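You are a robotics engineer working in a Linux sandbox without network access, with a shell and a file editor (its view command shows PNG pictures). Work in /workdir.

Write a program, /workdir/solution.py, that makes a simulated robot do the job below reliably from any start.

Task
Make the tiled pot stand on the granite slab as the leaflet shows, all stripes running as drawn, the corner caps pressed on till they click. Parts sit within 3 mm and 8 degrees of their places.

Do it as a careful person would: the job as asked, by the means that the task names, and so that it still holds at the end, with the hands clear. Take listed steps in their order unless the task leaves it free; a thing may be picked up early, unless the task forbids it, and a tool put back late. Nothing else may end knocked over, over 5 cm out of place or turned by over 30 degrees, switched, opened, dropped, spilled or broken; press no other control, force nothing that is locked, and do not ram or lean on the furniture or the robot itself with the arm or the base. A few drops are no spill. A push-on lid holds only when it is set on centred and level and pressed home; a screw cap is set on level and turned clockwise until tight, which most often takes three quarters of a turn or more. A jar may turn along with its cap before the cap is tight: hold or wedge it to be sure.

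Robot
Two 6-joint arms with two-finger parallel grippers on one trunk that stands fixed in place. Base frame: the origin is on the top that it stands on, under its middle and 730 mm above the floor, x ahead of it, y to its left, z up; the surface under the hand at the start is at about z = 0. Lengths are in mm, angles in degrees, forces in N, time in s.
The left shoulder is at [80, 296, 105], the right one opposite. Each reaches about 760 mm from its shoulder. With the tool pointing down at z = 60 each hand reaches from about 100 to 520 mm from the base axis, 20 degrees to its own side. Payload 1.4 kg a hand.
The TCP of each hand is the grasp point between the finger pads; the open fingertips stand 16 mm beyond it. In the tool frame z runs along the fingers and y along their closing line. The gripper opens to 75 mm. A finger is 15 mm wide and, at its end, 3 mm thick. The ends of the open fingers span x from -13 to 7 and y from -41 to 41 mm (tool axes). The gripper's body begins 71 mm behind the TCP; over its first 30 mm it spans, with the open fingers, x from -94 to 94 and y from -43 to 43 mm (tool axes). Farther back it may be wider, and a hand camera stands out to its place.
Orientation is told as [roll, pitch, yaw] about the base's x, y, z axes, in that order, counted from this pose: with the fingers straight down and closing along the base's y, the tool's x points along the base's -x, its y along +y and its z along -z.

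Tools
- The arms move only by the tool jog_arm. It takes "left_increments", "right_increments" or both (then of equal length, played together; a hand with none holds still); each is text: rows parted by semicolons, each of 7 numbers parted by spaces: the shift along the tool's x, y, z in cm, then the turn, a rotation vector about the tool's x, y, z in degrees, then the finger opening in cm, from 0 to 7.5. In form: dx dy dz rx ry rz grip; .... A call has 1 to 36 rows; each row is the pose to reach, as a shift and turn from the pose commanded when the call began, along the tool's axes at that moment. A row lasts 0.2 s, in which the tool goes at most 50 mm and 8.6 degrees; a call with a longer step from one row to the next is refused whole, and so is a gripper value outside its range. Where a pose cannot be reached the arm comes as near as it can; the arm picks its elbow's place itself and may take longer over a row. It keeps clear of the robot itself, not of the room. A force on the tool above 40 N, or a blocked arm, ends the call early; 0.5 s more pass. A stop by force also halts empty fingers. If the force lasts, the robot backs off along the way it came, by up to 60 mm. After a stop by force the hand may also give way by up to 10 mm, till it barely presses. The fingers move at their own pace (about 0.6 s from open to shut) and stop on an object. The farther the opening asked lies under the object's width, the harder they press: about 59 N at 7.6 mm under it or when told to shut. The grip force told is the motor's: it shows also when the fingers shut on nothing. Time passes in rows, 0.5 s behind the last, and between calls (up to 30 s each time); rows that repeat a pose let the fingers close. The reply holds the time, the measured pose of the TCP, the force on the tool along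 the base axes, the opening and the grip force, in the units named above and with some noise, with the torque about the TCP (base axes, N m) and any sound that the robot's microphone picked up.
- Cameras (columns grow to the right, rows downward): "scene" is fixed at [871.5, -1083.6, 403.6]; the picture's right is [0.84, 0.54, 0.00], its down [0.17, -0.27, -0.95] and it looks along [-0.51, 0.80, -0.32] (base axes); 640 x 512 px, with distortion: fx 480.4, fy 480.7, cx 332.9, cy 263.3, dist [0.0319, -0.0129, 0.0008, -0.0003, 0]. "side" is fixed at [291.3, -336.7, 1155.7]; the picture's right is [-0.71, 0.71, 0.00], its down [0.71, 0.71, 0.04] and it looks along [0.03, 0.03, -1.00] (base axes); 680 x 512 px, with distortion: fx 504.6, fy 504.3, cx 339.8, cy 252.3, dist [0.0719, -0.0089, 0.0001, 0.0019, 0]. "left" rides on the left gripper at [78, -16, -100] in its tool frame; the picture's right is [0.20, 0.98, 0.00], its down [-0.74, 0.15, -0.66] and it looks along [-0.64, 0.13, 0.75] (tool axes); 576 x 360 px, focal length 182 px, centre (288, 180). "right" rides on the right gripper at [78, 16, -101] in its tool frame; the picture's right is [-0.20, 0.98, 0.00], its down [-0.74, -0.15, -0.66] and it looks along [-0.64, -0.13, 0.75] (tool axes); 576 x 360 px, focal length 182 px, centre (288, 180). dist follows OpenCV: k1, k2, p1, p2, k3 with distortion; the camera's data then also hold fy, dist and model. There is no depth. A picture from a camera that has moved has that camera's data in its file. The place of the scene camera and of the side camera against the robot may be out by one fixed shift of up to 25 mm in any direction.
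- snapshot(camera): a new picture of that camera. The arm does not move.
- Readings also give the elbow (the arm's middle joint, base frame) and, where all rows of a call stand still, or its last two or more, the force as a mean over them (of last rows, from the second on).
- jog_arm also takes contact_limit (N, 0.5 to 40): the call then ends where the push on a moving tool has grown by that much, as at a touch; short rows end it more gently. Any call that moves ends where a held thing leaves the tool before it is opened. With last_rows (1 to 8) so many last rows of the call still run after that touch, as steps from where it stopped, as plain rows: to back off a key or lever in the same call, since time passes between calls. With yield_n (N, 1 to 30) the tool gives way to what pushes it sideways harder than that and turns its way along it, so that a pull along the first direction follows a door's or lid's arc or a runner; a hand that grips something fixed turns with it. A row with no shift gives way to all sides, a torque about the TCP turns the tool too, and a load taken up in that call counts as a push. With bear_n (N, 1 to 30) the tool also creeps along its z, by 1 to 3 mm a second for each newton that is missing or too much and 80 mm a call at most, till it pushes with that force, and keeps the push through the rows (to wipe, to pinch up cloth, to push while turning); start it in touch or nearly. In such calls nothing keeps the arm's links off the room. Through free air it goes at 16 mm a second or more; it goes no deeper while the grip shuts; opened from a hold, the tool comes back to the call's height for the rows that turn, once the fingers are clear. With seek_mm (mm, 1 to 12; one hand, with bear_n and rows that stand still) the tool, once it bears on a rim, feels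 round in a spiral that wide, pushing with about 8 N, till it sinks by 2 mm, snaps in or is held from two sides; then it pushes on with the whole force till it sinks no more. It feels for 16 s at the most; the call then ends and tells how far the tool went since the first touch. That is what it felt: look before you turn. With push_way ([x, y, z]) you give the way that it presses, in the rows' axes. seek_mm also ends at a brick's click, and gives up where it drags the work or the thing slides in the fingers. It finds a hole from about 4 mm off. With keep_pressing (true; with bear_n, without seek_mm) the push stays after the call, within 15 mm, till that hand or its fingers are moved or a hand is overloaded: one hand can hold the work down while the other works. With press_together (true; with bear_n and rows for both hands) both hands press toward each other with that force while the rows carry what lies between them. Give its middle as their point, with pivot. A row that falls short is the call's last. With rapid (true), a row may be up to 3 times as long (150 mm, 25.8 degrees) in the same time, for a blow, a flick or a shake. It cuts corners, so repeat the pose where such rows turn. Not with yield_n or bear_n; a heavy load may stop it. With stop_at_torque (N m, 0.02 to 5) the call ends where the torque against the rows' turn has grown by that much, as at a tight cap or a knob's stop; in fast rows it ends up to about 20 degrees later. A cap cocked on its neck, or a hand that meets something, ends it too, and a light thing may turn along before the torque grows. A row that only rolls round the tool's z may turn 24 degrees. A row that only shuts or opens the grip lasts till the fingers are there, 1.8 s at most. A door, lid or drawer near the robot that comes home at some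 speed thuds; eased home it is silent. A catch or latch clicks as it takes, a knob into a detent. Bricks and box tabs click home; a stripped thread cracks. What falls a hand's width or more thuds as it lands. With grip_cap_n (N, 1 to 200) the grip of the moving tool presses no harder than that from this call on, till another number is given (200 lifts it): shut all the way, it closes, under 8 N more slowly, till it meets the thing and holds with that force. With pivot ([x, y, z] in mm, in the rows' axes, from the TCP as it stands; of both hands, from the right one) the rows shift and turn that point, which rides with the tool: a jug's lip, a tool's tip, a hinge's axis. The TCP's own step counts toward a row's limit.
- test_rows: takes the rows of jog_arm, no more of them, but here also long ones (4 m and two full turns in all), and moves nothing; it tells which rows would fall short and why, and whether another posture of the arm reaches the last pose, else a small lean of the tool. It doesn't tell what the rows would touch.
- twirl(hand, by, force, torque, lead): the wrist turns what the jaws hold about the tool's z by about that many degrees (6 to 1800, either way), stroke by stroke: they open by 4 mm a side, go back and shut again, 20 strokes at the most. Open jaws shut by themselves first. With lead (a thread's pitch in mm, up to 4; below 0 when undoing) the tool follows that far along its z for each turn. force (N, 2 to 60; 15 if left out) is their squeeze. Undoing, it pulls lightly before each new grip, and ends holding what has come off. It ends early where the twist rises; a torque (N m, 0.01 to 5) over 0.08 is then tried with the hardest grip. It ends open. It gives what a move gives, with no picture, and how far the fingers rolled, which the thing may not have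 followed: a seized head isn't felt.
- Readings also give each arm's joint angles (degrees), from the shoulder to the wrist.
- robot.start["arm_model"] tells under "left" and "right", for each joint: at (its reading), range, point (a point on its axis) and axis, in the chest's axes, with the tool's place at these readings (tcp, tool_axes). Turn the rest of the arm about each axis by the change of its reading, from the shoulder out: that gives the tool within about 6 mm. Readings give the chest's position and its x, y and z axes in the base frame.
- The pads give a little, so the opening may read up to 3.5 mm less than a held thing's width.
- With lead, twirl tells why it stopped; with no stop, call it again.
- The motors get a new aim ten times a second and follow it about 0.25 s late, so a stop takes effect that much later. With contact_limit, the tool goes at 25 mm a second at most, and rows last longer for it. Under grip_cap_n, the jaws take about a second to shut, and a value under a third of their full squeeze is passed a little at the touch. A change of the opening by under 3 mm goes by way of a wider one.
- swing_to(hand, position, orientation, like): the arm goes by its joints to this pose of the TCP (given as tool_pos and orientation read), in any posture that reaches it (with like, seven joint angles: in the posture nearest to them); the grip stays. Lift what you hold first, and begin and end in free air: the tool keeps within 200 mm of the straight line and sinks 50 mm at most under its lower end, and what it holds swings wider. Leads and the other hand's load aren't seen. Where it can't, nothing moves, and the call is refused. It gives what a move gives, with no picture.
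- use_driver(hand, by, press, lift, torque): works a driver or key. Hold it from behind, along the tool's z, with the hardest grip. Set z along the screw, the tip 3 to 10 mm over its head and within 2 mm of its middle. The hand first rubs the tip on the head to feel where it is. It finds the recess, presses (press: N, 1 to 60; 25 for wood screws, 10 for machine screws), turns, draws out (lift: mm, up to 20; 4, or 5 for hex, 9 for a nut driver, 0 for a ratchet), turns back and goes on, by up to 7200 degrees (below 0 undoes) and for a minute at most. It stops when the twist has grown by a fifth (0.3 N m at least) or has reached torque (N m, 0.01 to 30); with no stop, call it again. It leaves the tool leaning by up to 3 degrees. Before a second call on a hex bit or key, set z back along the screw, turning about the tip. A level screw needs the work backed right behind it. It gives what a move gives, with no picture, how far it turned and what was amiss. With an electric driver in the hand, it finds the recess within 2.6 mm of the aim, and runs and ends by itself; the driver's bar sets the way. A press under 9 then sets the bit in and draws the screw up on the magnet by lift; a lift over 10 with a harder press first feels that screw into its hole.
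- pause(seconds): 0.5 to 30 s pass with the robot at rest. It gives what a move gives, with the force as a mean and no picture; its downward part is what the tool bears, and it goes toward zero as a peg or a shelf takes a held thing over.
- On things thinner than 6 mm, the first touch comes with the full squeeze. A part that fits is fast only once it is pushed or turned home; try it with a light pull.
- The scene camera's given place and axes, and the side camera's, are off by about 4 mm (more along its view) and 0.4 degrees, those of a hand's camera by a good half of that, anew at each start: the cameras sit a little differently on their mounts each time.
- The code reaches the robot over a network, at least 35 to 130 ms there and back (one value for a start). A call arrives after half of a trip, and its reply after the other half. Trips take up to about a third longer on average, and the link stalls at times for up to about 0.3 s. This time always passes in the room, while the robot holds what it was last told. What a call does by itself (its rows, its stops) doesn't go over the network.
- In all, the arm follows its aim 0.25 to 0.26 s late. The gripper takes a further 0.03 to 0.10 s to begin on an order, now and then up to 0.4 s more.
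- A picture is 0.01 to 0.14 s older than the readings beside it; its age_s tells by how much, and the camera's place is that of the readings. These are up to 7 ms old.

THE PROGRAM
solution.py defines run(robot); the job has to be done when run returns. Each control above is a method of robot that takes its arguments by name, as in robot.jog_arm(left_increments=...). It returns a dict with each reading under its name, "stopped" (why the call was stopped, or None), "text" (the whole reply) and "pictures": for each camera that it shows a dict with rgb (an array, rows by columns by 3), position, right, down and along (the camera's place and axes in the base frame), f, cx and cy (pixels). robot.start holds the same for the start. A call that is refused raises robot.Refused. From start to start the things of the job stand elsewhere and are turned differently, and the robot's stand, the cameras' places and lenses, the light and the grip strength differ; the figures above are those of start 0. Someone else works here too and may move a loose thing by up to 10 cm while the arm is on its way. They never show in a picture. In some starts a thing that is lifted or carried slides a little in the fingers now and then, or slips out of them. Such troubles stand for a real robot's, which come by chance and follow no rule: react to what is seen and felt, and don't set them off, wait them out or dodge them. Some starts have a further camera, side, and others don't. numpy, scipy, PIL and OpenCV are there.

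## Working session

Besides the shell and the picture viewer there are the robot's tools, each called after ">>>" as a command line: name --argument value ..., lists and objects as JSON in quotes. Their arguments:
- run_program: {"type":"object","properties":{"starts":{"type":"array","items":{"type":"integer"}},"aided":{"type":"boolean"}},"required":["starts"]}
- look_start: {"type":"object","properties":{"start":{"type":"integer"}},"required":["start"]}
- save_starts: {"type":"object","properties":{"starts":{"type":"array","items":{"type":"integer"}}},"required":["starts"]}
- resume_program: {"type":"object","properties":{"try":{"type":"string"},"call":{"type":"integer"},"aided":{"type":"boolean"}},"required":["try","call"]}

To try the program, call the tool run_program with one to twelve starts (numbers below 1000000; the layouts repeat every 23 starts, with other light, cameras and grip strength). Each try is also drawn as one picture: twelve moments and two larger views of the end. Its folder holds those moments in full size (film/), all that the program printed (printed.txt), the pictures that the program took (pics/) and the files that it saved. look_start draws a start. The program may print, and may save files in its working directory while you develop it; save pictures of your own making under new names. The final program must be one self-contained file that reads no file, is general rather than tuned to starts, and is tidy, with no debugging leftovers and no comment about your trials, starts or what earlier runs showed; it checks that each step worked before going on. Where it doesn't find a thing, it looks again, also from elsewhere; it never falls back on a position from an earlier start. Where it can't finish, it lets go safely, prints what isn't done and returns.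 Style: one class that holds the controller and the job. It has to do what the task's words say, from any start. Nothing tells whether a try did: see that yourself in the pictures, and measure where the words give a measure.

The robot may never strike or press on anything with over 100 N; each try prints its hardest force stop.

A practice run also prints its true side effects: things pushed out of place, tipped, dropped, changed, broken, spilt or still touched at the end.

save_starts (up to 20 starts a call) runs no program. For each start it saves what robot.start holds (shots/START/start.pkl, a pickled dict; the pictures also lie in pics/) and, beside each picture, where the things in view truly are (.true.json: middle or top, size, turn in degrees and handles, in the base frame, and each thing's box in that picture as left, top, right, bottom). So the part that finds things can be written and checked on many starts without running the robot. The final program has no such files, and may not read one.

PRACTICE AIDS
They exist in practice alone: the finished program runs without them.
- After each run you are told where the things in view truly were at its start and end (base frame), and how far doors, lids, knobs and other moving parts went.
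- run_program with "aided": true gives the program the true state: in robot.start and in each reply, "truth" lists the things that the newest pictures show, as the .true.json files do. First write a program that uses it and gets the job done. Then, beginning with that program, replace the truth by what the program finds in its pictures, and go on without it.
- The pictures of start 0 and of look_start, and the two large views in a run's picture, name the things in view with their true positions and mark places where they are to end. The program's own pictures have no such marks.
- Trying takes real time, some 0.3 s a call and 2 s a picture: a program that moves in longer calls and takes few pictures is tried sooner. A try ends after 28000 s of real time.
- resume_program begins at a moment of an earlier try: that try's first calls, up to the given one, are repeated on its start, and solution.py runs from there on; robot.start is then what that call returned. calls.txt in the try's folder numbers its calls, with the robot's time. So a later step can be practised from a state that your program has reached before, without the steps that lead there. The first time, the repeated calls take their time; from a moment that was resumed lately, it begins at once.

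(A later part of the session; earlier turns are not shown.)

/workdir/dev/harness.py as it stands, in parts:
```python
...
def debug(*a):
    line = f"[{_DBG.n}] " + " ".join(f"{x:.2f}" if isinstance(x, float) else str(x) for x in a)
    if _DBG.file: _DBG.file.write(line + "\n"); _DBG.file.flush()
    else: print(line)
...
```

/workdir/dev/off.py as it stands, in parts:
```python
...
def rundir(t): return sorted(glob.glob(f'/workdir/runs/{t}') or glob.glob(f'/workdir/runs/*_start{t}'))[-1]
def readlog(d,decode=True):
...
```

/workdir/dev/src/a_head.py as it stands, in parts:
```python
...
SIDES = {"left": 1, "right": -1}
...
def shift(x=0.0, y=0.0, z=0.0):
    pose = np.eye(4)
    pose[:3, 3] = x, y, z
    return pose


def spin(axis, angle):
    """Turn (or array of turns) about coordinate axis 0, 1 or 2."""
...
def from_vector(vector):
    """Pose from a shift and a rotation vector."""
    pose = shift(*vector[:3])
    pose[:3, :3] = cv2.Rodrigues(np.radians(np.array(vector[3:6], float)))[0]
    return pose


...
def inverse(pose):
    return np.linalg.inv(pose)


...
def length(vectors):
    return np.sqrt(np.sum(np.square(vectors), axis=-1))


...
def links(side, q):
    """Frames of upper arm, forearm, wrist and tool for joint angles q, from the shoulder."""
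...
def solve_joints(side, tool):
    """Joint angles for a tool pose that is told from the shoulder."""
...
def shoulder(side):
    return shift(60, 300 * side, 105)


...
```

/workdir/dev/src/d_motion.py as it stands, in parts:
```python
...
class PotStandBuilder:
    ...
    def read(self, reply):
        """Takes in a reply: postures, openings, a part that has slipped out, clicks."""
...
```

View /workdir/dev/a.png

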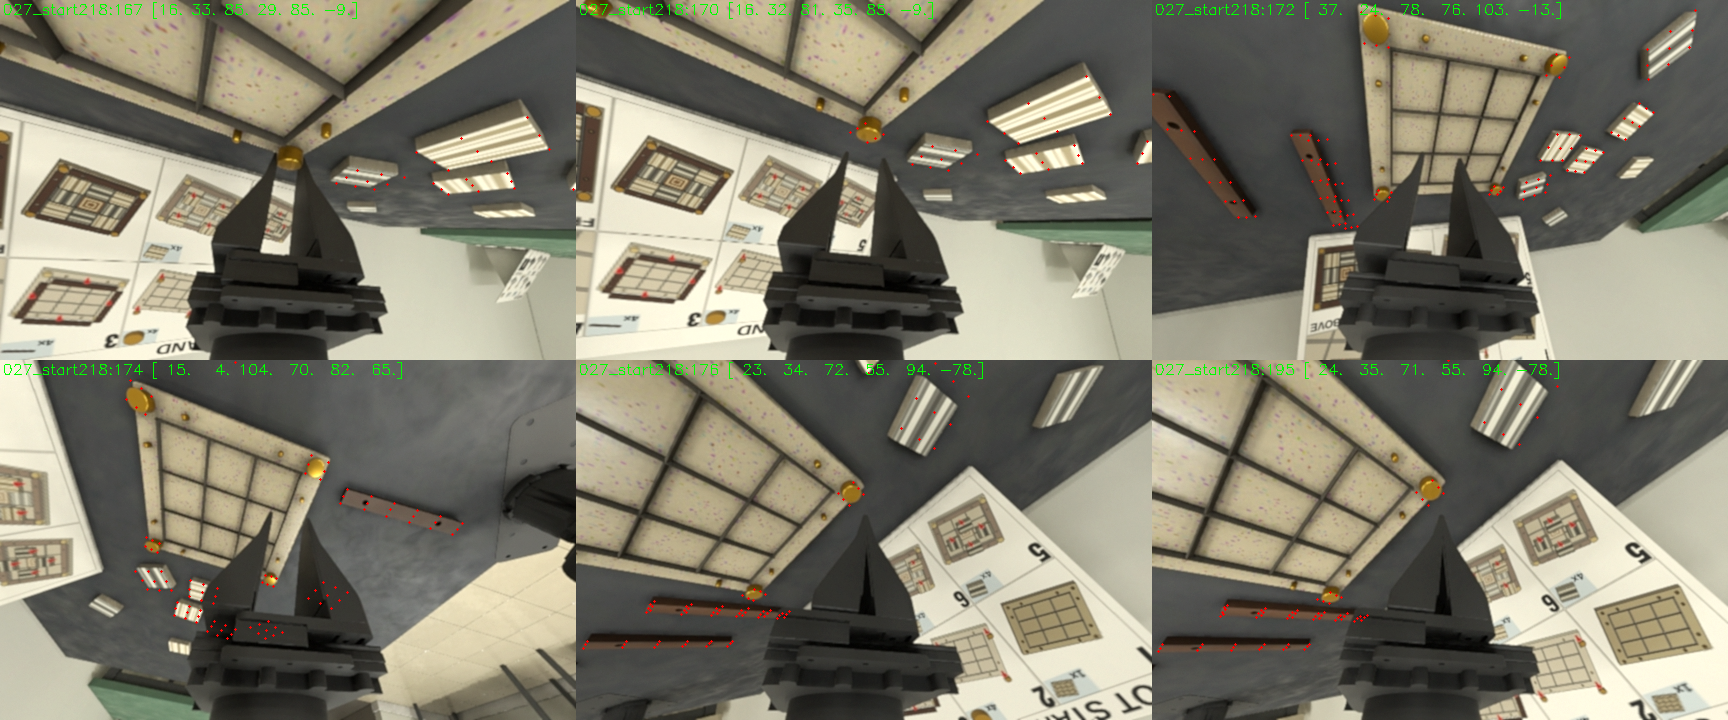

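```bash
cd /workdir/dev; grep -n "def pokes" -B2 -A22 src/*.py | cut -d- -f3- ; grep -n "def hovering" -A8 src/*.py | cut -d- -f3-; grep -n "def grasps" -A32 src/*.py | cut -d- -f3-; cat > t120.py <<'E'
import glob,re,numpy as np
for d in sorted(glob.glob('/workdir/runs/02[0-9]_start*')):
    try: L=open(d+'/debug.txt').read().split('\n')
    except: continue
    for k,l in enumerate(L):
        if 'choose strip' in l: break
        if '] pressed' in l and '(0, 0, 0)' in l:
            v=[np.array(x.split(),float) for x in re.findall(r'\[([^\]]*)\]',l)[1:4]]
            n=l.split(']')[0]+']'
            heard=any(x.startswith(n+' heard') or x.startswith('[%d] heard'%(int(n[1:-1])-1)) for x in L[k-4:k])
            print(d[-12:],n,v[0],v[2],'CLICK' if heard else '-', 'SLID' if np.hypot(*v[2][:2])>3 else '')
E
python3 t120.py > /tmp/o.txt; grep -c CLICK /tmp/o.txt; grep -v CLICK /tmp/o.txt | grep -v 027_start218; grep "CLICK SLID" /tmp/o.txt
```

```text
@lru_cache(None)
src/a_head.py:438:def pokes():
    """The ways to set the shut fingertips on the middle of a part, and what each one costs."""
    tilts = np.outer((20, 35, 46, 53, 58, 62), (1, -1)).ravel()
    ways = list(itertools.product(range(0, 360, 15), (0, *tilts)))
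    poses = [shift(z=THICKNESS + FINGER[0][3] * abs(np.sin(np.radians(tilt))))
             @ spin(2, yaw) @ spin(0, tilt) @ spin(1, 180) @ shift(z=-TIP) for yaw, tilt in ways]
    return np.array(poses), np.array([(tilt / 15) ** 2 for _, tilt in ways])


def strokes(kind):
    """Yields the ways to move a part over the table: by a push from beside or a drag on its top.

    Each is (way, offset of the fingertips, their run-up, longest move, cost), in the part's frame.
    """
    strip = kind == "strip"
    for turn, along in itertools.product(range(0, 360, 10), (0, 55, -55) if strip else (0,)):
        way = spin(2, turn)[:3, 0]
        if not strip or abs(way[1]) > 0.7:
            track = (along, 0, THICKNESS / 2) - np.arange(60)[:, None] * way
            start = track[np.argmax(box_distance(track, np.eye(4), half_size(kind)) >= RUN_UP)]
            farthest, cost = (70, 3) if along else (140, 0)
            yield way, shift(*start[:2], 2.5 - THICKNESS), RUN_UP - 3, farthest, cost
        if not along and turn % 30 == 0:
src/a_head.py:308:def hovering(arm, pose):
    """The posture above a tool pose from which the arm looks before it comes down."""
    high, low = (joints_for(arm, shift(z=z) @ pose) for z in (44, 34))
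    return high if joint_room(high) > 1 else low


def set_model(arm, model):
    """Gives an arm a model, and the places of foot and camera that follow from it."""
    arm.model = model
src/a_head.py:416:def grasps(kind):
    """The ways to hold a part: the tool's poses in its frame, and what each one costs."""
    poses, costs = [], []
    yaws = range(0, 360, {"cap": 20, "strip": 180}.get(kind, 90))
    for yaw, tilt, along in itertools.product(yaws, TILTS, (0, 28, -28, 62, -62)):
        if along and kind != "strip":
            continue
        tool = spin(2, yaw) @ spin(1, 180 - tilt)
        anchor = np.clip((TIP_BACK + TIP_FRONT) / 2 + tilt / 7.5, TIP_BACK, TIP_FRONT)
        tips = carry(tool, np.array([(x, 0, TIP) for x in (anchor, TIP_BACK, TIP_FRONT)]))
        height = THICKNESS - DEPTH[kind] - 0.045 * abs(tilt) - tips[:, 2].min()
        poses.append(shift(along - tips[0, 0], -tips[0, 1], height) @ tool)
        costs.append((tilt / 22) ** 2 + (along / 30) ** 2)
    return np.array(poses), np.array(costs)


def rolling_holds(tilts, height):
    """The tool's poses, at these tilts, with a cap's middle between the pads at that height."""
    return shift(z=height) @ spin(1, 180 - np.array(tilts, float)) @ shift(z=2 - TIP)


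@lru_cache(None)
def pokes():
    """The ways to set the shut fingertips on the middle of a part, and what each one costs."""
    tilts = np.outer((20, 35, 46, 53, 58, 62), (1, -1)).ravel()
    ways = list(itertools.product(range(0, 360, 15), (0, *tilts)))
    poses = [shift(z=THICKNESS + FINGER[0][3] * abs(np.sin(np.radians(tilt))))
             @ spin(2, yaw) @ spin(0, tilt) @ spin(1, 180) @ shift(z=-TIP) for yaw, tilt in ways]
    return np.array(poses), np.array([(tilt / 15) ** 2 for _, tilt in ways])


def strokes(kind):
    """Yields the ways to move a part over the table: by a push from beside or a drag on its top.
112
020_start101 [161] [ 1.5 -0.2  3.5] [ 5.84  6.43 -1.43] - SLID
020_start101 [165] [-1.   1.9  9.9] [-0.91  0.56 -5.57] - 
020_start101 [169] [-1.8  1.   9.5] [ 1.15  0.34 -5.46] - 
020_start101 [173] [ 0.3 -0.7 15.9] [ 0.    0.98 -1.88] - 
/020_start86 [128] [ 0.4 -0.2  4.5] [4.68 9.1  0.36] - SLID
/020_start86 [134] [ 0.3  0.1 11.2] [-0.03 -0.03  0.82] - 
/020_start86 [140] [ 0.3 -3.6 16.5] [-0.48  0.26  1.01] - 
/021_start94 [146] [1.4 1.  4.7] [ 0.77  0.65 -0.46] - 
022_start145 [154] [0.9 0.9 3.8] [ 5.49  5.81 -1.79] - SLID
022_start145 [158] [ 1.5 -0.9 15.6] [ 1.14  0.39 -1.41] - 
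022_start145 [162] [-0.9 -0.7 10.2] [-0.69  1.34 -0.36] - 
022_start145 [166] [ 0.9 -1.1 13. ] [ 1.73  1.33 -1.68] - 
022_start145 [170] [0.1 1.1 3.1] [ 11.39  10.06 -10.11] - SLID
022_start145 [174] [ 0.4 -4.4 27.6] [-0.47 -0.72 -2.71] - 
022_start145 [178] [-2.1 -0.9 16.6] [ 0.07  0.1  -1.14] - 
022_start145 [182] [-2.6  1.3 17.6] [ 0.64 -0.08 -1.75] - 
022_start145 [186] [-0.4 -1.3  2.4] [ 5.8   4.99 -1.56] - SLID
022_start145 [190] [ 2.  -1.1 15.3] [ 0.95  1.08 -1.51] - 
022_start145 [194] [-1.6  1.5 12.7] [1.12 0.56 0.11] - 
022_start145 [198] [ 0.6 -1.3 11.9] [ 1.    0.32 -1.58] - 
022_start171 [127] [0.4 0.9 4.7] [ 0.28  0.4  -0.67] - 
024_start210 [178] [1.2 0.5 4.8] [ 8.85  1.88 -2.14] - SLID
024_start210 [185] [0.1 0.8 7.7] [ 1.43  1.72 -2.06] - 
024_start210 [191] [-0.3  1.3 10.8] [ 2.33  0.21 -0.03] - 
024_start210 [197] [1.  0.  4.8] [ 15.91   3.7  -11.21] - SLID
024_start210 [204] [-1.1  1.3 12.5] [ 0.65  0.24 -3.1 ] - 
024_start210 [242] [ 0.1 -0.6  5.1] [ 9.05  3.09 -2.27] - SLID
024_start210 [249] [1.2 1.8 8.3] [ 0.46  1.77 -2.1 ] - 
024_start210 [255] [ 0.4 -1.5 10.2] [ 1.3  -0.28 -1.13] - 
024_start210 [259] [-2.3 -4.1 24.5] [ 0.5   0.63 -2.76] - 
024_start210 [265] [ 1.5 -0.1  3.5] [13.23  3.74 -9.8 ] - SLID
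024_start210 [272] [-0.9  0.8 12.8] [ 0.8   0.7  -3.65] - 
024_start210 [277] [-1.5 -3.  16. ] [ 1.37 -0.2  -3.8 ] - 
024_start210 [281] [-0.2 -2.2 14. ] [ 0.37  0.6  -2.02] - 
024_start210 [287] [-0.2  0.1  5.3] [ 8.97  2.34 -2.19] - SLID
024_start210 [294] [0.1 0.5 8.2] [ 0.49  1.26 -2.15] - 
024_start210 [300] [ 0.7 -2.   9.7] [ 1.5  -0.17 -1.32] - 
024_start210 [304] [-2.4 -5.5 22.5] [ 0.95  0.17 -3.19] - 
024_start221 [137] [ 0.2 -0.7  6. ] [ 3.21  3.43 -2.14] - SLID
024_start221 [143] [-2.2 -1.2 11.9] [ 0.38  0.88 -0.37] - 
024_start221 [147] [ 0.1  0.3 18.8] [-0.36  0.41 -1.23] - 
024_start221 [151] [-2.6  0.  15.1] [ 0.07  0.17 -0.71] - 
025_start246 [159] [1.  0.4 2.9] [ 9.29  2.69 -4.11] - SLID
025_start246 [165] [ 0.7  2.2 10. ] [ 1.12 -0.21  0.13] - 
025_start246 [171] [-0.5  1.8 12.8] [ 0.31 -0.34  0.8 ] - 
025_start246 [175] [-0.9 -3.  16.8] [0.15 1.58 0.03] - 
025_start246 [181] [ 1.  -0.3  3.3] [ 13.31   4.62 -11.62] - SLID
025_start246 [187] [-2.6 -0.7 11.9] [-0.1   0.32 -1.67] - 
025_start246 [193] [-3.   1.8 17.9] [ 0.47 -0.37  0.28] - 
025_start246 [197] [-2.3 -6.4 24.7] [-0.17  0.63 -0.86] - 
025_start246 [203] [1.  0.2 3.4] [ 8.39  2.89 -1.81] - SLID
025_start246 [209] [1.  1.4 9.2] [ 0.12  1.21 -0.23] - 
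025_start246 [215] [ 0.9  1.  13. ] [0.4  0.55 0.56] - 
025_start246 [219] [ 0.1 -3.1 16.2] [0.23 0.85 0.06] - 
025_start246 [225] [-0.3  0.1  4.1] [ 14.11   4.06 -10.89] - SLID
025_start246 [231] [-1.3 -0.2 12.2] [ 0.28 -1.04 -1.89] - 
025_start246 [237] [-2.6  3.1 17.7] [ 0.17 -0.02  0.2 ] - 
025_start246 [241] [-3.5 -6.  24.9] [ 1.05  1.3  -0.84] - 
026_start247 [121] [0.1 0.1 4.3] [ 2.64  6.89 -2.24] - SLID
026_start247 [127] [ 0.6 -0.4  9.4] [-0.28  1.24 -0.43] - 
026_start247 [133] [ 1.2 -2.9 15.6] [-0.11  1.07 -0.19] - 
027_start208 [141] [0.  0.5 3.8] [ 7.85 -2.34 -2.23] - SLID
027_start208 [146] [ 0.5  0.7 10.9] [ 0.14 -1.07 -0.89] - 
027_start208 [150] [-0.1  2.5 10.2] [ 0.25 -0.94 -1.66] - 
027_start208 [154] [-0.1  2.3 16.1] [-0.55 -0.82 -1.2 ] - 
020_start101 [178] [-1.8 -2.   9.3] [ 3.58  6.19 -1.94] CLICK SLID
/020_start86 [144] [0.6 0.  3. ] [ 6.7  13.72 -9.64] CLICK SLID
022_start145 [202] [-0.1  0.6  5. ] [ 8.67  8.   -6.55] CLICK SLID
024_start210 [310] [-2.6  0.9  9.9] [ 4.57  0.93 -3.26] CLICK SLID
026_start233 [193] [0.3 0.  5.3] [ 4.41  1.27 -3.33] CLICK SLID
026_start247 [137] [ 0.3 -0.5  4.6] [  4.4   14.05 -12.01] CLICK SLID
```

```bash
cd /workdir/dev; sed -n 195,330p src/a_head.py; cat > t121.py <<'E'
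from off import *
X=[]
for d in sorted(glob.glob('/workdir/runs/02[57]_start*'))[::2]:
    L=readlog(d,False);T={};rows=[]
    for n,k,r in L[1:]:
        if isinstance(r,str) or 'clock' not in r: continue
        if n=='swing_to':
            P=shift(*k['position']);P[:3,:3]=Rotation.from_euler('xyz',k['orientation'],degrees=True).as_matrix();T[k['hand']]=None if r['stopped'] else P@spin(1,180)
        elif n=='jog_arm':
            h='left' if 'left_increments' in k else 'right'
            if len(k)>1 or r['stopped'] or any('out of reach' in x for x in r): T[h]=None
            if T.get(h) is None: continue
            v=np.array(k[h+'_increments'].split(';')[-1].split(),float)[:6];v[:3]*=10;T[h]=T[h]@from_vector(v)
            s=SIDES[h];qc=solve_joints(s,inverse(shoulder(s))@T[h])
            P=shift(*r[h+'_tool_pos']);P[:3,:3]=Rotation.from_euler('xyz',r[h+'_orientation'],degrees=True).as_matrix()
            q=solve_joints(s,inverse(shoulder(s))@P@spin(1,180))
            A=shoulder(s)@links(s,q)[3];B=shoulder(s)@links(s,q+0.01*np.eye(6))[3]
            Jv=(B[:,:3,3]-A[:3,3])/1000/np.radians(.01);Jw=Rotation.from_matrix(B[:,:3,:3]@A[:3,:3].T).as_rotvec()/np.radians(.01)
            tau=Jv@r[h+'_ft_force']+Jw@r[h+'_moment']
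            if length(np.array(r[h+'_ft_force']))>3 and np.abs(qc-q).max()<15: rows.append(np.r_[qc-q,tau])
    rows=np.array(rows);X.append(rows)
    print(d[-12:],len(rows),np.round([np.polyfit(-rows[:,6+i],rows[:,i],1)[0] for i in range(6)],2))
X=np.vstack(X)
for i in range(6):
    p=np.polyfit(-X[:,6+i],X[:,i],1);p2=np.polyfit(X[:,i],-X[:,6+i],1);print(i,p.round(2),round(1/p2[0],2),np.std(X[:,i]-np.polyval(p,-X[:,6+i])).round(2),X[:,6+i].std().round(2))
E
python3 t121.py
```

```text
    return np.array([(a, b, 0) for a in np.linspace(-x, x, 2 + int(x // 16)) for b in (-y, 0, y)])


def overlap(first, second):
    """Whether two parts claim the same piece of table."""
    return any(box_distance(carry(a.pose, 0.8 * outline(a.kind) + (0, 0, THICKNESS / 2)), b.pose,
                            half_size(b.kind)).min() < 0
               for a, b in ((first, second), (second, first)))


def loose_part(kind, pose, sharpness=0.6, upright=False):
    """A part that is not yet known to be in its place, and how sharply it has been seen.

    An upright strip stands on its narrow side; a rough one lies on the slab, on any side.
    """
    return Record(kind=kind, pose=pose, sharpness=sharpness, upright=upright, rough=False, nudges=0)


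def width(kind):
    return 2 * HALF[kind][1]


# ---------------------------------------------------------------------------- kinematics
def links(side, q):
    """Frames of upper arm, forearm, wrist and tool for joint angles q, from the shoulder."""
    q = np.moveaxis(np.asarray(q, float), -1, 0)
    upper = spin(2, -side * q[0]) @ shift(x=20) @ spin(1, q[1])
    fore = upper @ shift(z=264) @ spin(1, q[2])
    wrist = fore @ shift(x=-60, z=245) @ spin(1, q[3])
    tool = (wrist @ shift(z=74) @ spin(0, side * (90 - q[4])) @ spin(2, -side * q[5])
            @ shift(x=44, z=166.3))
    return upper, fore, wrist, tool


def to_polar(q):
    """Joint angles with the three pitch joints told as wrist radius, height and pitch."""
    upper, fore = np.radians(q[..., 1]), np.radians(q[..., 1] + q[..., 2])
    polar = np.array(q, float)
    polar[..., 1] = 264 * np.sin(upper) + 245 * np.sin(fore) - 60 * np.cos(fore)
    polar[..., 2] = 264 * np.cos(upper) + 245 * np.cos(fore) + 60 * np.sin(fore)
    polar[..., 3] = q[..., 1:4].sum(axis=-1)
    return polar


def from_polar(polar):
    """The inverse of to_polar; not a number where the wrist is out of reach."""
    radius, height, fore = polar[..., 1], polar[..., 2], np.hypot(60, 245)
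    cosine = (radius ** 2 + height ** 2 - 264 ** 2 - fore ** 2) / (2 * 264 * fore)
    bend = np.arccos(np.where(np.abs(cosine) < 1.01, np.clip(cosine, -1, 1), np.nan))
    q = np.array(polar, float)
    q[..., 1] = np.degrees(np.arctan2(radius, height)
                           - np.arctan2(fore * np.sin(bend), 264 + fore * np.cos(bend)))
    q[..., 2] = np.degrees(bend + np.arctan2(60, 245))
    q[..., 3] = polar[..., 3] - q[..., 1] - q[..., 2]
    return q


def solve_joints(side, tool):
    """Joint angles for a tool pose that is told from the shoulder."""
    hub = (tool @ shift(x=-44, z=-166.3))[..., :3, 3]
    azimuth = np.degrees(np.arctan2(hub[..., 1], hub[..., 0]))
    axes = spin(2, -azimuth) @ tool
    pitch = np.arctan2(axes[..., 0, 2], axes[..., 2, 2]) % (2 * np.pi)
    return from_polar(np.stack([
        -side * azimuth, length(hub[..., :2]) - 20 - 74 * np.sin(pitch),
        hub[..., 2] - 74 * np.cos(pitch), np.degrees(pitch),
        90 + side * np.degrees(np.arcsin(np.clip(axes[..., 1, 2], -1, 1))),
        -side * np.degrees(np.arctan2(axes[..., 1, 0], axes[..., 1, 1]))], axis=-1))


def joint_room(q):
    """Degrees to the nearest joint limit; negative where out of range or reach."""
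    return np.nan_to_num(np.minimum(q - JOINT_MIN, JOINT_MAX - q).min(axis=-1), nan=-99)


def joint_errors(q, model):
    """What the joints truly stand beyond their readings: offsets and sag under weight."""
    pitch = np.radians(np.cumsum(q[..., 1:4], axis=-1))
    wrist = np.sin(pitch[..., 2])
    fore = np.sin(pitch[..., 1] - 0.24) + 0.3 * wrist
    sag = np.stack([0 * wrist, 1.3 * np.sin(pitch[..., 0]) + fore, fore, wrist,
                    np.cos(np.radians(q[..., 4])) * np.cos(pitch[..., 2]), 0 * wrist], axis=-1)
    return model[:6] + model[6:12] * sag


def camera_mount(side):
    """The nominal pose of a hand's camera in its tool frame."""
    axes = np.array([[0.2029 * side, -0.7385, -0.6429], [0.9792, 0.1531 * side, 0.1332 * side],
                     [0.0, -0.6566, 0.7543]])
    mount = shift(78.14, -16.25 * side, -100.66)
    mount[:3, :3] = Rotation.from_matrix(axes).as_matrix()
    return mount


def shoulder(side):
    return shift(60, 300 * side, 105)


def reached(arm, q):
    """Where the links of an arm truly are when its joints read q."""
    return [arm.base @ frame for frame in links(arm.side, q + joint_errors(q, arm.model))]


def tool_pose(arm, q):
    return reached(arm, q)[3]


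def joints_for(arm, pose):
    """The readings at which the tool truly has this pose."""
    true = solve_joints(arm.side, inverse(arm.base) @ pose)
    return true - joint_errors(true - joint_errors(true, arm.model), arm.model)


def hovering(arm, pose):
    """The posture above a tool pose from which the arm looks before it comes down."""
    high, low = (joints_for(arm, shift(z=z) @ pose) for z in (44, 34))
    return high if joint_room(high) > 1 else low


def set_model(arm, model):
    """Gives an arm a model, and the places of foot and camera that follow from it."""
    arm.model = model
    arm.base = shoulder(arm.side) @ from_vector(model[12:18])
    arm.mount = shift(z=TIP) @ from_vector(model[18:24]) @ shift(z=-TIP) @ arm.finger_mount


def lookout_postures():
    """An even spread of postures from which a hand camera overlooks the table."""
    low, high = (-125, 190, 170, 130, 65, -112), (100, 480, 330, 190, 115, 112)
    postures = from_polar(np.random.default_rng(0).uniform(low, high, (5500, 6)))
    tips = shoulder(1) @ links(1, postures)[3] @ shift(z=TIP)
    return postures[(joint_room(postures) > 3) & (tips[:, 2, 3] > 85)]


def finger_corners(opening):
    """Corners in the tool frame, by finger, section and corner."""
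025_start234 35 [ 0.16  0.16  0.75 -1.52  0.63  0.07]
025_start236 40 [ 0.09  0.24  0.65 -1.    0.71  0.37]
025_start239 26 [ 0.22  0.16  0.71 -1.75 -0.02  1.37]
025_start241 36 [ 0.    0.19  0.87 -1.21  0.71  1.14]
025_start243 28 [ 0.05  0.15  0.76 -1.35  0.56 -0.07]
025_start246 89 [0.24 0.44 0.76 0.11 1.65 1.37]
027_start207 46 [ 0.22  0.18  0.88 -1.66 -0.31  1.1 ]
027_start210 63 [ 0.26  0.2   0.75 -0.54  0.66  1.28]
027_start217 82 [ 0.32  0.24  0.61 -1.19  0.31  1.13]
027_start220 40 [ 0.11  0.2   0.88 -1.2   1.07  1.84]
027_start223 47 [ 0.18  0.24  0.71 -1.53  0.36  0.97]
027_start244 53 [ 0.17  0.31  0.71 -1.12  2.17  1.  ]
0 [0.19 0.1 ] 1.85 0.21 0.37
1 [0.29 0.46] 0.89 0.7 1.69
2 [0.75 0.02] 1.01 0.65 1.46
3 [-0.94 -1.06] -7.97 1.39 0.54
4 [0.88 0.24] 10.24 0.43 0.15
5 [1.15 0.16] 11.51 0.3 0.09
```

```bash
cd /workdir/dev; python3 - <<'E'
import re
s=open('t121.py').read()
s=s.replace("sorted(glob.glob('/workdir/runs/02[57]_start*'))[::2]","[rundir(x) for x in ('027_start218','025_start246','022_start145')]")
s=s.replace("if length(np.array(r[h+'_ft_force']))>3 and np.abs(qc-q).max()<15: rows.append(np.r_[qc-q,tau])","if r[h+'_gripper_width']<3 and r[h+'_ft_force'][2]>2.5: rows.append(np.r_[qc-q,tau]);print(h[0],q.round(),(qc-q).round(1),(-tau).round(2),r[h+'_ft_force'],r[h+'_moment'])")
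s=s.replace("X=[]","X=[];np.set_printoptions(linewidth=200,suppress=True)")
open('t122.py','w').write(s)
E
python3 t122.py | sed -E 's/ +/ /g' | head -70
```

```text
l [ 24. 3. 121. 56. 90. 82.] [ 0.2 1.8 2.8 -4. 0.5 0.3] [ 0.67 3.62 3.31 -0.25 0.15 0.04] [0.6, 2.6, 15.2] [0.08, 0.01, 0.0]
l [ 11. 18. 103. 59. 91. -96.] [-0. 1.9 2.2 -3.2 0.2 -0.1] [-0.73 3.8 2.8 -0. -0.11 0.01] [-0.6, -2.0, 11.7] [-0.07, 0.05, -0.01]
l [ 24. 35. 81. 42. 96. -79.] [ 0.1 1.6 1.7 -0.7 -0.3 0.3] [-0.13 1.92 1.26 0.26 -0.22 0.13] [-0.2, -0.1, 4.1] [0.05, 0.02, -0.05]
l [ 11. 18. 102. 59. 91. -96.] [-0.1 1.7 2.7 -3.6 -0.3 -0.2] [-0.4 4.12 2.91 -0.11 -0.34 -0.02] [-0.8, -1.1, 12.7] [-0.05, 0.06, 0.0]
l [ 24. 3. 121. 56. 90. 82.] [ 0.2 1.9 2.9 -3.9 0.7 0.3] [ 0.73 3.66 3.32 -0.26 0.19 -0.03] [0.6, 2.6, 15.3] [0.07, 0.05, 0.06]
l [ 33. 37. 73. 68. 90. 100.] [ 0.4 1.6 2.6 -3. 0.7 0.6] [ 0.47 4.08 2.75 0.32 0.19 -0.04] [1.4, 0.3, 9.6] [0.08, 0.01, -0.02]
l [ 24. 36. 83. 37. 96. -79.] [ 0.1 1.7 1.6 1.3 -0.4 0.3] [-0.05 1.55 1.21 0.39 -0.13 0.09] [0.7, -0.3, 3.2] [0.0, 0.07, -0.01]
l [ 12. 18. 104. 57. 92. -95.] [-0.6 3.5 3.3 -5.2 -1.1 -0.7] [-0.13 5.06 3.16 -0.53 -0.56 -0.08] [-2.5, -0.2, 16.1] [-0.1, 0.12, -0.01]
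l [ 24. 2. 122. 55. 89. 82.] [ 0.6 4.1 3.9 -6.4 1.4 0.7] [ 0.77 5.85 4.71 -0.92 0.4 0.15] [-1.7, 4.6, 25.1] [0.18, 0.0, 0.0]
l [ 33. 36. 75. 67. 90. 101.] [ 0.1 3.2 2.9 -4.2 0.5 0.1] [ 0.58 6.21 3.44 -0.27 0.31 0.05] [-0.8, 2.3, 15.1] [0.1, 0.0, 0.0]
l [ 24. 36. 81. 41. 96. -79.] [ 0.2 1.4 1.6 0. -0.3 0.3] [-0.39 2. 1.4 0.36 -0.08 0.1 ] [-0.1, -0.7, 4.2] [-0.01, 0.04, -0.04]
l [ 11. 18. 103. 58. 91. -96.] [-0.1 2. 2.4 -3.4 -0.2 -0.2] [-0.49 3.91 3.01 0.12 -0.31 0.02] [0.0, -1.4, 11.9] [-0.01, 0.03, 0.0]
l [ 25. 3. 121. 56. 90. 82.] [ 0.1 1.8 3.1 -4.4 0.5 0.1] [ 0.72 4.04 3.64 -0.31 0.17 0.07] [0.6, 2.9, 16.9] [0.09, 0.02, -0.02]
l [ 33. 37. 74. 68. 90. 100.] [ 0.2 1.9 2.2 -2.4 0.6 0.4] [ 0.98 4.05 2.32 -0.11 0.02 0.02] [0.6, 2.4, 9.8] [0.05, 0.04, -0.02]
l [ 23. 36. 83. 37. 96. -79.] [-0. 2. 1.1 1.5 -0.7 0.2] [-0.41 1.65 1.1 0.28 -0.02 0.04] [-0.4, -0.7, 3.4] [-0.04, 0.02, -0.01]
l [ 12. 17. 104. 57. 92. -96.] [-0.2 3.8 3. -5. -0.7 -0.2] [-0.59 6.37 4.17 -0.49 -0.51 -0.05] [-2.8, -1.4, 20.2] [-0.12, 0.14, -0.03]
l [ 25. 2. 122. 55. 90. 82.] [ 0.4 4.1 3.8 -6.4 0.9 0.4] [ 1.27 5.88 4.76 -0.95 0.15 0.13] [-0.9, 6.2, 25.4] [0.13, 0.05, 0.03]
l [ 33. 36. 75. 66. 90. 100.] [ 0.2 3.2 3. -4.1 0.3 0.4] [ 0.89 6.23 3.6 -0.14 0.21 0.03] [0.1, 2.5, 15.1] [0.1, 0.03, -0.01]
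l [ 25. 7. 115. 57. 91. -95.] [ 0.1 1.9 2. -2.9 0.3 0.1] [-0.51 3.53 3.01 -0.07 -0.15 0.02] [-1.0, -1.4, 13.0] [-0.1, 0.15, -0.02]
l [ 22. 40. 68. 71. 90. 108.] [ 0.2 1.7 1.7 -2.1 0.5 0.2] [ 1.02 3.83 2.33 0.11 0. -0.07] [0.8, 2.0, 8.8] [0.02, 0.05, 0.03]
l [-10. 2. 132. 26. 87. 79.] [ 0.4 2. 1.7 -3.2 0.8 0.3] [ 0.26 3.1 1.83 -0.18 0.26 0.01] [-4.5, 0.6, 11.8] [0.15, 0.07, 0.05]
l [-10. 7. 125. 35. 87. 78.] [ 0.6 3.6 0.1 -9.6 0.4 0.9] [ 0.89 3.92 0.38 -1.95 0.07 0.25] [-11.9, 2.2, 16.6] [0.18, 0.1, 0.13]
027_start218 22 [0.27 0.48 0.72 4.23 2.01 2.83]
r [ 20. 40. 75. 43. 91. -84.] [ 0.1 1.6 0.5 1.4 -0.1 0.5] [-0.15 1.59 1.23 0.42 -0.1 0.13] [0.7, 0.4, 3.1] [-0.02, 0.01, 0.04]
r [ 40. 42. 66. 73. 89. -98.] [ 0.1 1.7 2.1 -2.7 -0.3 0.3] [-0.51 4.65 2.83 0.08 -0.23 0.08] [-0.2, 1.1, 10.9] [-0.02, 0.12, 0.05]
r [ 7. 24. 95. 62. 90. -95.] [-0. 2.3 2. -3.1 -0.3 -0. ] [-0.67 4.41 3. -0.1 -0.19 -0.01] [-0.5, 1.8, 12.8] [0.06, 0.05, 0.0]
r [ 20. 6. 118. 58. 89. 91.] [-0.1 2.2 2.7 -4.1 0.4 0. ] [ 0.6 4.17 3.25 -0.58 0.32 0.11] [-0.9, -3.0, 16.8] [-0.06, 0.04, 0.02]
r [ 20. 40. 76. 41. 91. -84.] [ 0.1 1.7 1.6 1.2 -0. 0.3] [ 0.35 1.75 1.26 0.4 -0.23 0.07] [0.7, -0.5, 3.4] [0.02, 0.02, 0.0]
r [ 40. 41. 67. 71. 90. -98.] [-0.3 3.4 2.1 -3.4 -0.7 -0.1] [-0.54 4.81 2.66 -0.16 -0.2 0.01] [-1.5, 0.3, 11.3] [0.05, 0.07, 0.04]
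r [ 7. 23. 96. 61. 90. -95.] [-0.2 3.7 3.1 -5.1 -0.6 -0. ] [-0.69 6.04 3.52 -0.64 -0.31 -0.11] [-3.0, 1.8, 17.9] [0.13, 0.05, 0.01]
r [ 20. 4. 119. 56. 89. 91.] [ 0.2 4.5 3.4 -6.1 0.7 0.4] [ 1.31 6.02 4.37 -1.11 0.19 0.13] [-2.3, -6.4, 24.7] [-0.13, 0.02, -0.06]
r [ 20. 40. 75. 44. 91. -83.] [ 0.1 1.6 1.1 0.5 -0.1 0.1] [-0.24 1.37 0.91 0.21 -0.03 0.06] [-0.1, 0.4, 2.8] [0.01, 0.04, 0.02]
r [ 40. 42. 66. 72. 89. -98.] [-0.1 2. 1.6 -2.2 -0.2 0.1] [-0.49 4.41 2.89 0.32 -0.19 0.06] [0.4, 1.6, 10.1] [0.02, 0.09, 0.0]
r [ 8. 23. 95. 62. 90. -95.] [-0.3 2.2 2. -3.1 -0.5 0. ] [-0.41 4.51 3.39 0.16 -0.35 0.08] [0.9, 1.0, 13.0] [0.07, 0.1, 0.04]
r [ 20. 6. 118. 58. 89. 91.] [ 0.1 2.2 2.7 -4.1 0.5 0.3] [ 0.79 4.08 3.42 -0.35 0.16 0.04] [0.1, -3.1, 16.2] [-0.12, 0.01, -0.01]
r [ 20. 40. 77. 40. 91. -84.] [ 0.1 2. 1. 2. -0.2 0.3] [ 0.4 1.48 0.72 0.02 -0.23 -0.02] [-0.9, -1.0, 3.1] [0.04, 0.01, -0.01]
r [ 40. 41. 67. 71. 90. -98.] [-0.1 3.3 2.2 -3.6 -0.6 0.3] [-0.73 5.41 3.19 0.02 -0.19 0.04] [-1.1, 1.1, 12.6] [0.04, 0.09, 0.03]
r [ 8. 23. 96. 61. 90. -94.] [-0.3 3.7 3.1 -5.1 -0.6 -0.4] [-1.17 5.93 3.59 -0.57 -0.11 -0.08] [-2.6, 3.1, 17.7] [0.1, 0.1, 0.01]
r [ 20. 5. 119. 57. 88. 91.] [ 0.5 4. 3.8 -6.2 1.2 0.6] [ 0.97 6.07 4.11 -1.33 0.36 0.26] [-3.5, -6.0, 24.9] [-0.12, -0.01, 0.02]
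r [ 9. 40. 74. 45. 87. 86.] [0.2 1.5 1.3 0.1 0.5 0.2] [-0.17 2.39 1.51 0.31 0.27 -0.08] [-0.3, 0.3, 4.9] [-0.03, 0.04, -0.02]
r [ 40. 42. 65. 73. 89. -99.] [-0.1 1.6 2.3 -2.6 -0.3 0.1] [-0.7 4.77 3.08 0.29 -0.14 0.04] [0.1, 2.0, 11.0] [-0.01, 0.11, -0.03]
r [ -6. 23. 96. 62. 89. 101.] [ 0.1 2.4 1.8 -2.8 0.5 0.2] [ 0.7 4.28 3.17 0.17 0.19 -0.02] [0.4, -1.9, 12.2] [-0.06, 0.05, 0.01]
r [ 31. 15. 107. 60. 89. -18.] [ 0.1 1.6 3.1 -4.2 0.3 0.2] [-0.16 4.01 3.45 -0.32 -0.06 -0. ] [1.3, 1.3, 15.1] [0.01, 0.02, 0.01]
r [ 9. 41. 76. 41. 87. 86.] [ 0.1 1.7 1.3 1.4 0.8 -0. ] [ 0.37 1.79 1.4 0.48 0.08 -0.09] [1.1, -0.5, 3.5] [0.02, 0.06, 0.03]
r [ 40. 41. 67. 71. 90. -99.] [-0.1 3. 2.5 -3.6 -0.9 -0.2] [-0.06 5.79 3.47 0.05 -0.49 -0.01] [0.1, 0.3, 13.6] [-0.03, 0.13, -0.03]
r [ 5. 31. 84. 65. 90. -38.] [-0. 3.5 2.7 -4.4 -0.4 0.1] [-0.22 6.04 3.68 -0.66 -0.33 -0.02] [0.1, 0.6, 17.5] [0.03, 0.08, 0.0]
r [ 37. 5. 119. 57. 90. -87.] [-0.5 4.3 3.4 -6. -0.8 -0.7] [-0.92 6.36 4.83 -1.06 -0.38 -0.14] [-5.2, 0.8, 26.2] [0.05, 0.13, 0.04]
r [ 9. 40. 74. 45. 87. 86.] [0.2 1.2 1.5 0.1 0.6 0.4] [ 0.1 2.36 1.54 0.32 0.15 -0.06] [0.1, -0.2, 4.9] [-0.07, 0.09, 0.01]
r [ 40. 42. 65. 73. 89. -98.] [-0. 1.6 2.3 -2.7 -0.2 -0.2] [-0.5 4.48 2.7 0.05 -0.16 0. ] [-0.4, 1.1, 10.5] [0.01, 0.13, -0.02]
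r [ -6. 23. 96. 62. 89. 102.] [ 0. 2.1 1.9 -3.1 0.6 0.1] [ 0.55 4.54 2.85 -0.3 0.26 0.05] [-1.5, -1.5, 13.3] [-0.06, 0.05, 0.0]
r [ 37. 6. 118. 57. 90. -87.] [-0.2 2.2 2.4 -3.7 -0.4 -0.1] [-0.58 3.89 3.09 -0.49 -0.16 -0.09] [-2.6, 1.0, 15.6] [0.07, 0.09, -0.01]
r [ 7. 44. 67. 49. 81. 71.] [ 0.2 1.9 2.9 -2. 1.6 0.3] [ 1.21 4.59 2.84 0.52 0.18 -0.08] [0.1, -2.4, 9.3] [-0.06, 0.03, 0.02]
r [ 7. 35. 77. 69. 89. 98.] [ 0.1 0.9 1.2 -1.7 0.5 0.3] [ 0.66 2.06 1.29 -0.01 -0.03 0.02] [0.3, -1.6, 5.2] [-0.01, 0.04, 0.03]
r [ 7. 34. 80. 66. 90. 100.] [ 0.8 0.1 1. -0.3 -0.6 0.4] [ 0.99 1.38 1.27 0.41 -0.25 -0.07] [1.9, -2.0, 3.2] [-0.02, 0.01, 0.02]
025_start246 31 [0.26 0.52 0.69 3.83 2.33 1.66]Traceback (most recent call last):
  File "/workdir/dev/t122.py", line 4, in <module>
    L=readlog(d,False);T={};rows=[]
  File "/workdir/dev/off.py", line 7, in readlog
    L=[];f=open(d+'/log.pk','rb')
           ~~~~^^^^^^^^^^^^^^^^^^
FileNotFoundError: [Errno 2] No such file or directory: '/workdir/runs/022_start145/log.pk'
```

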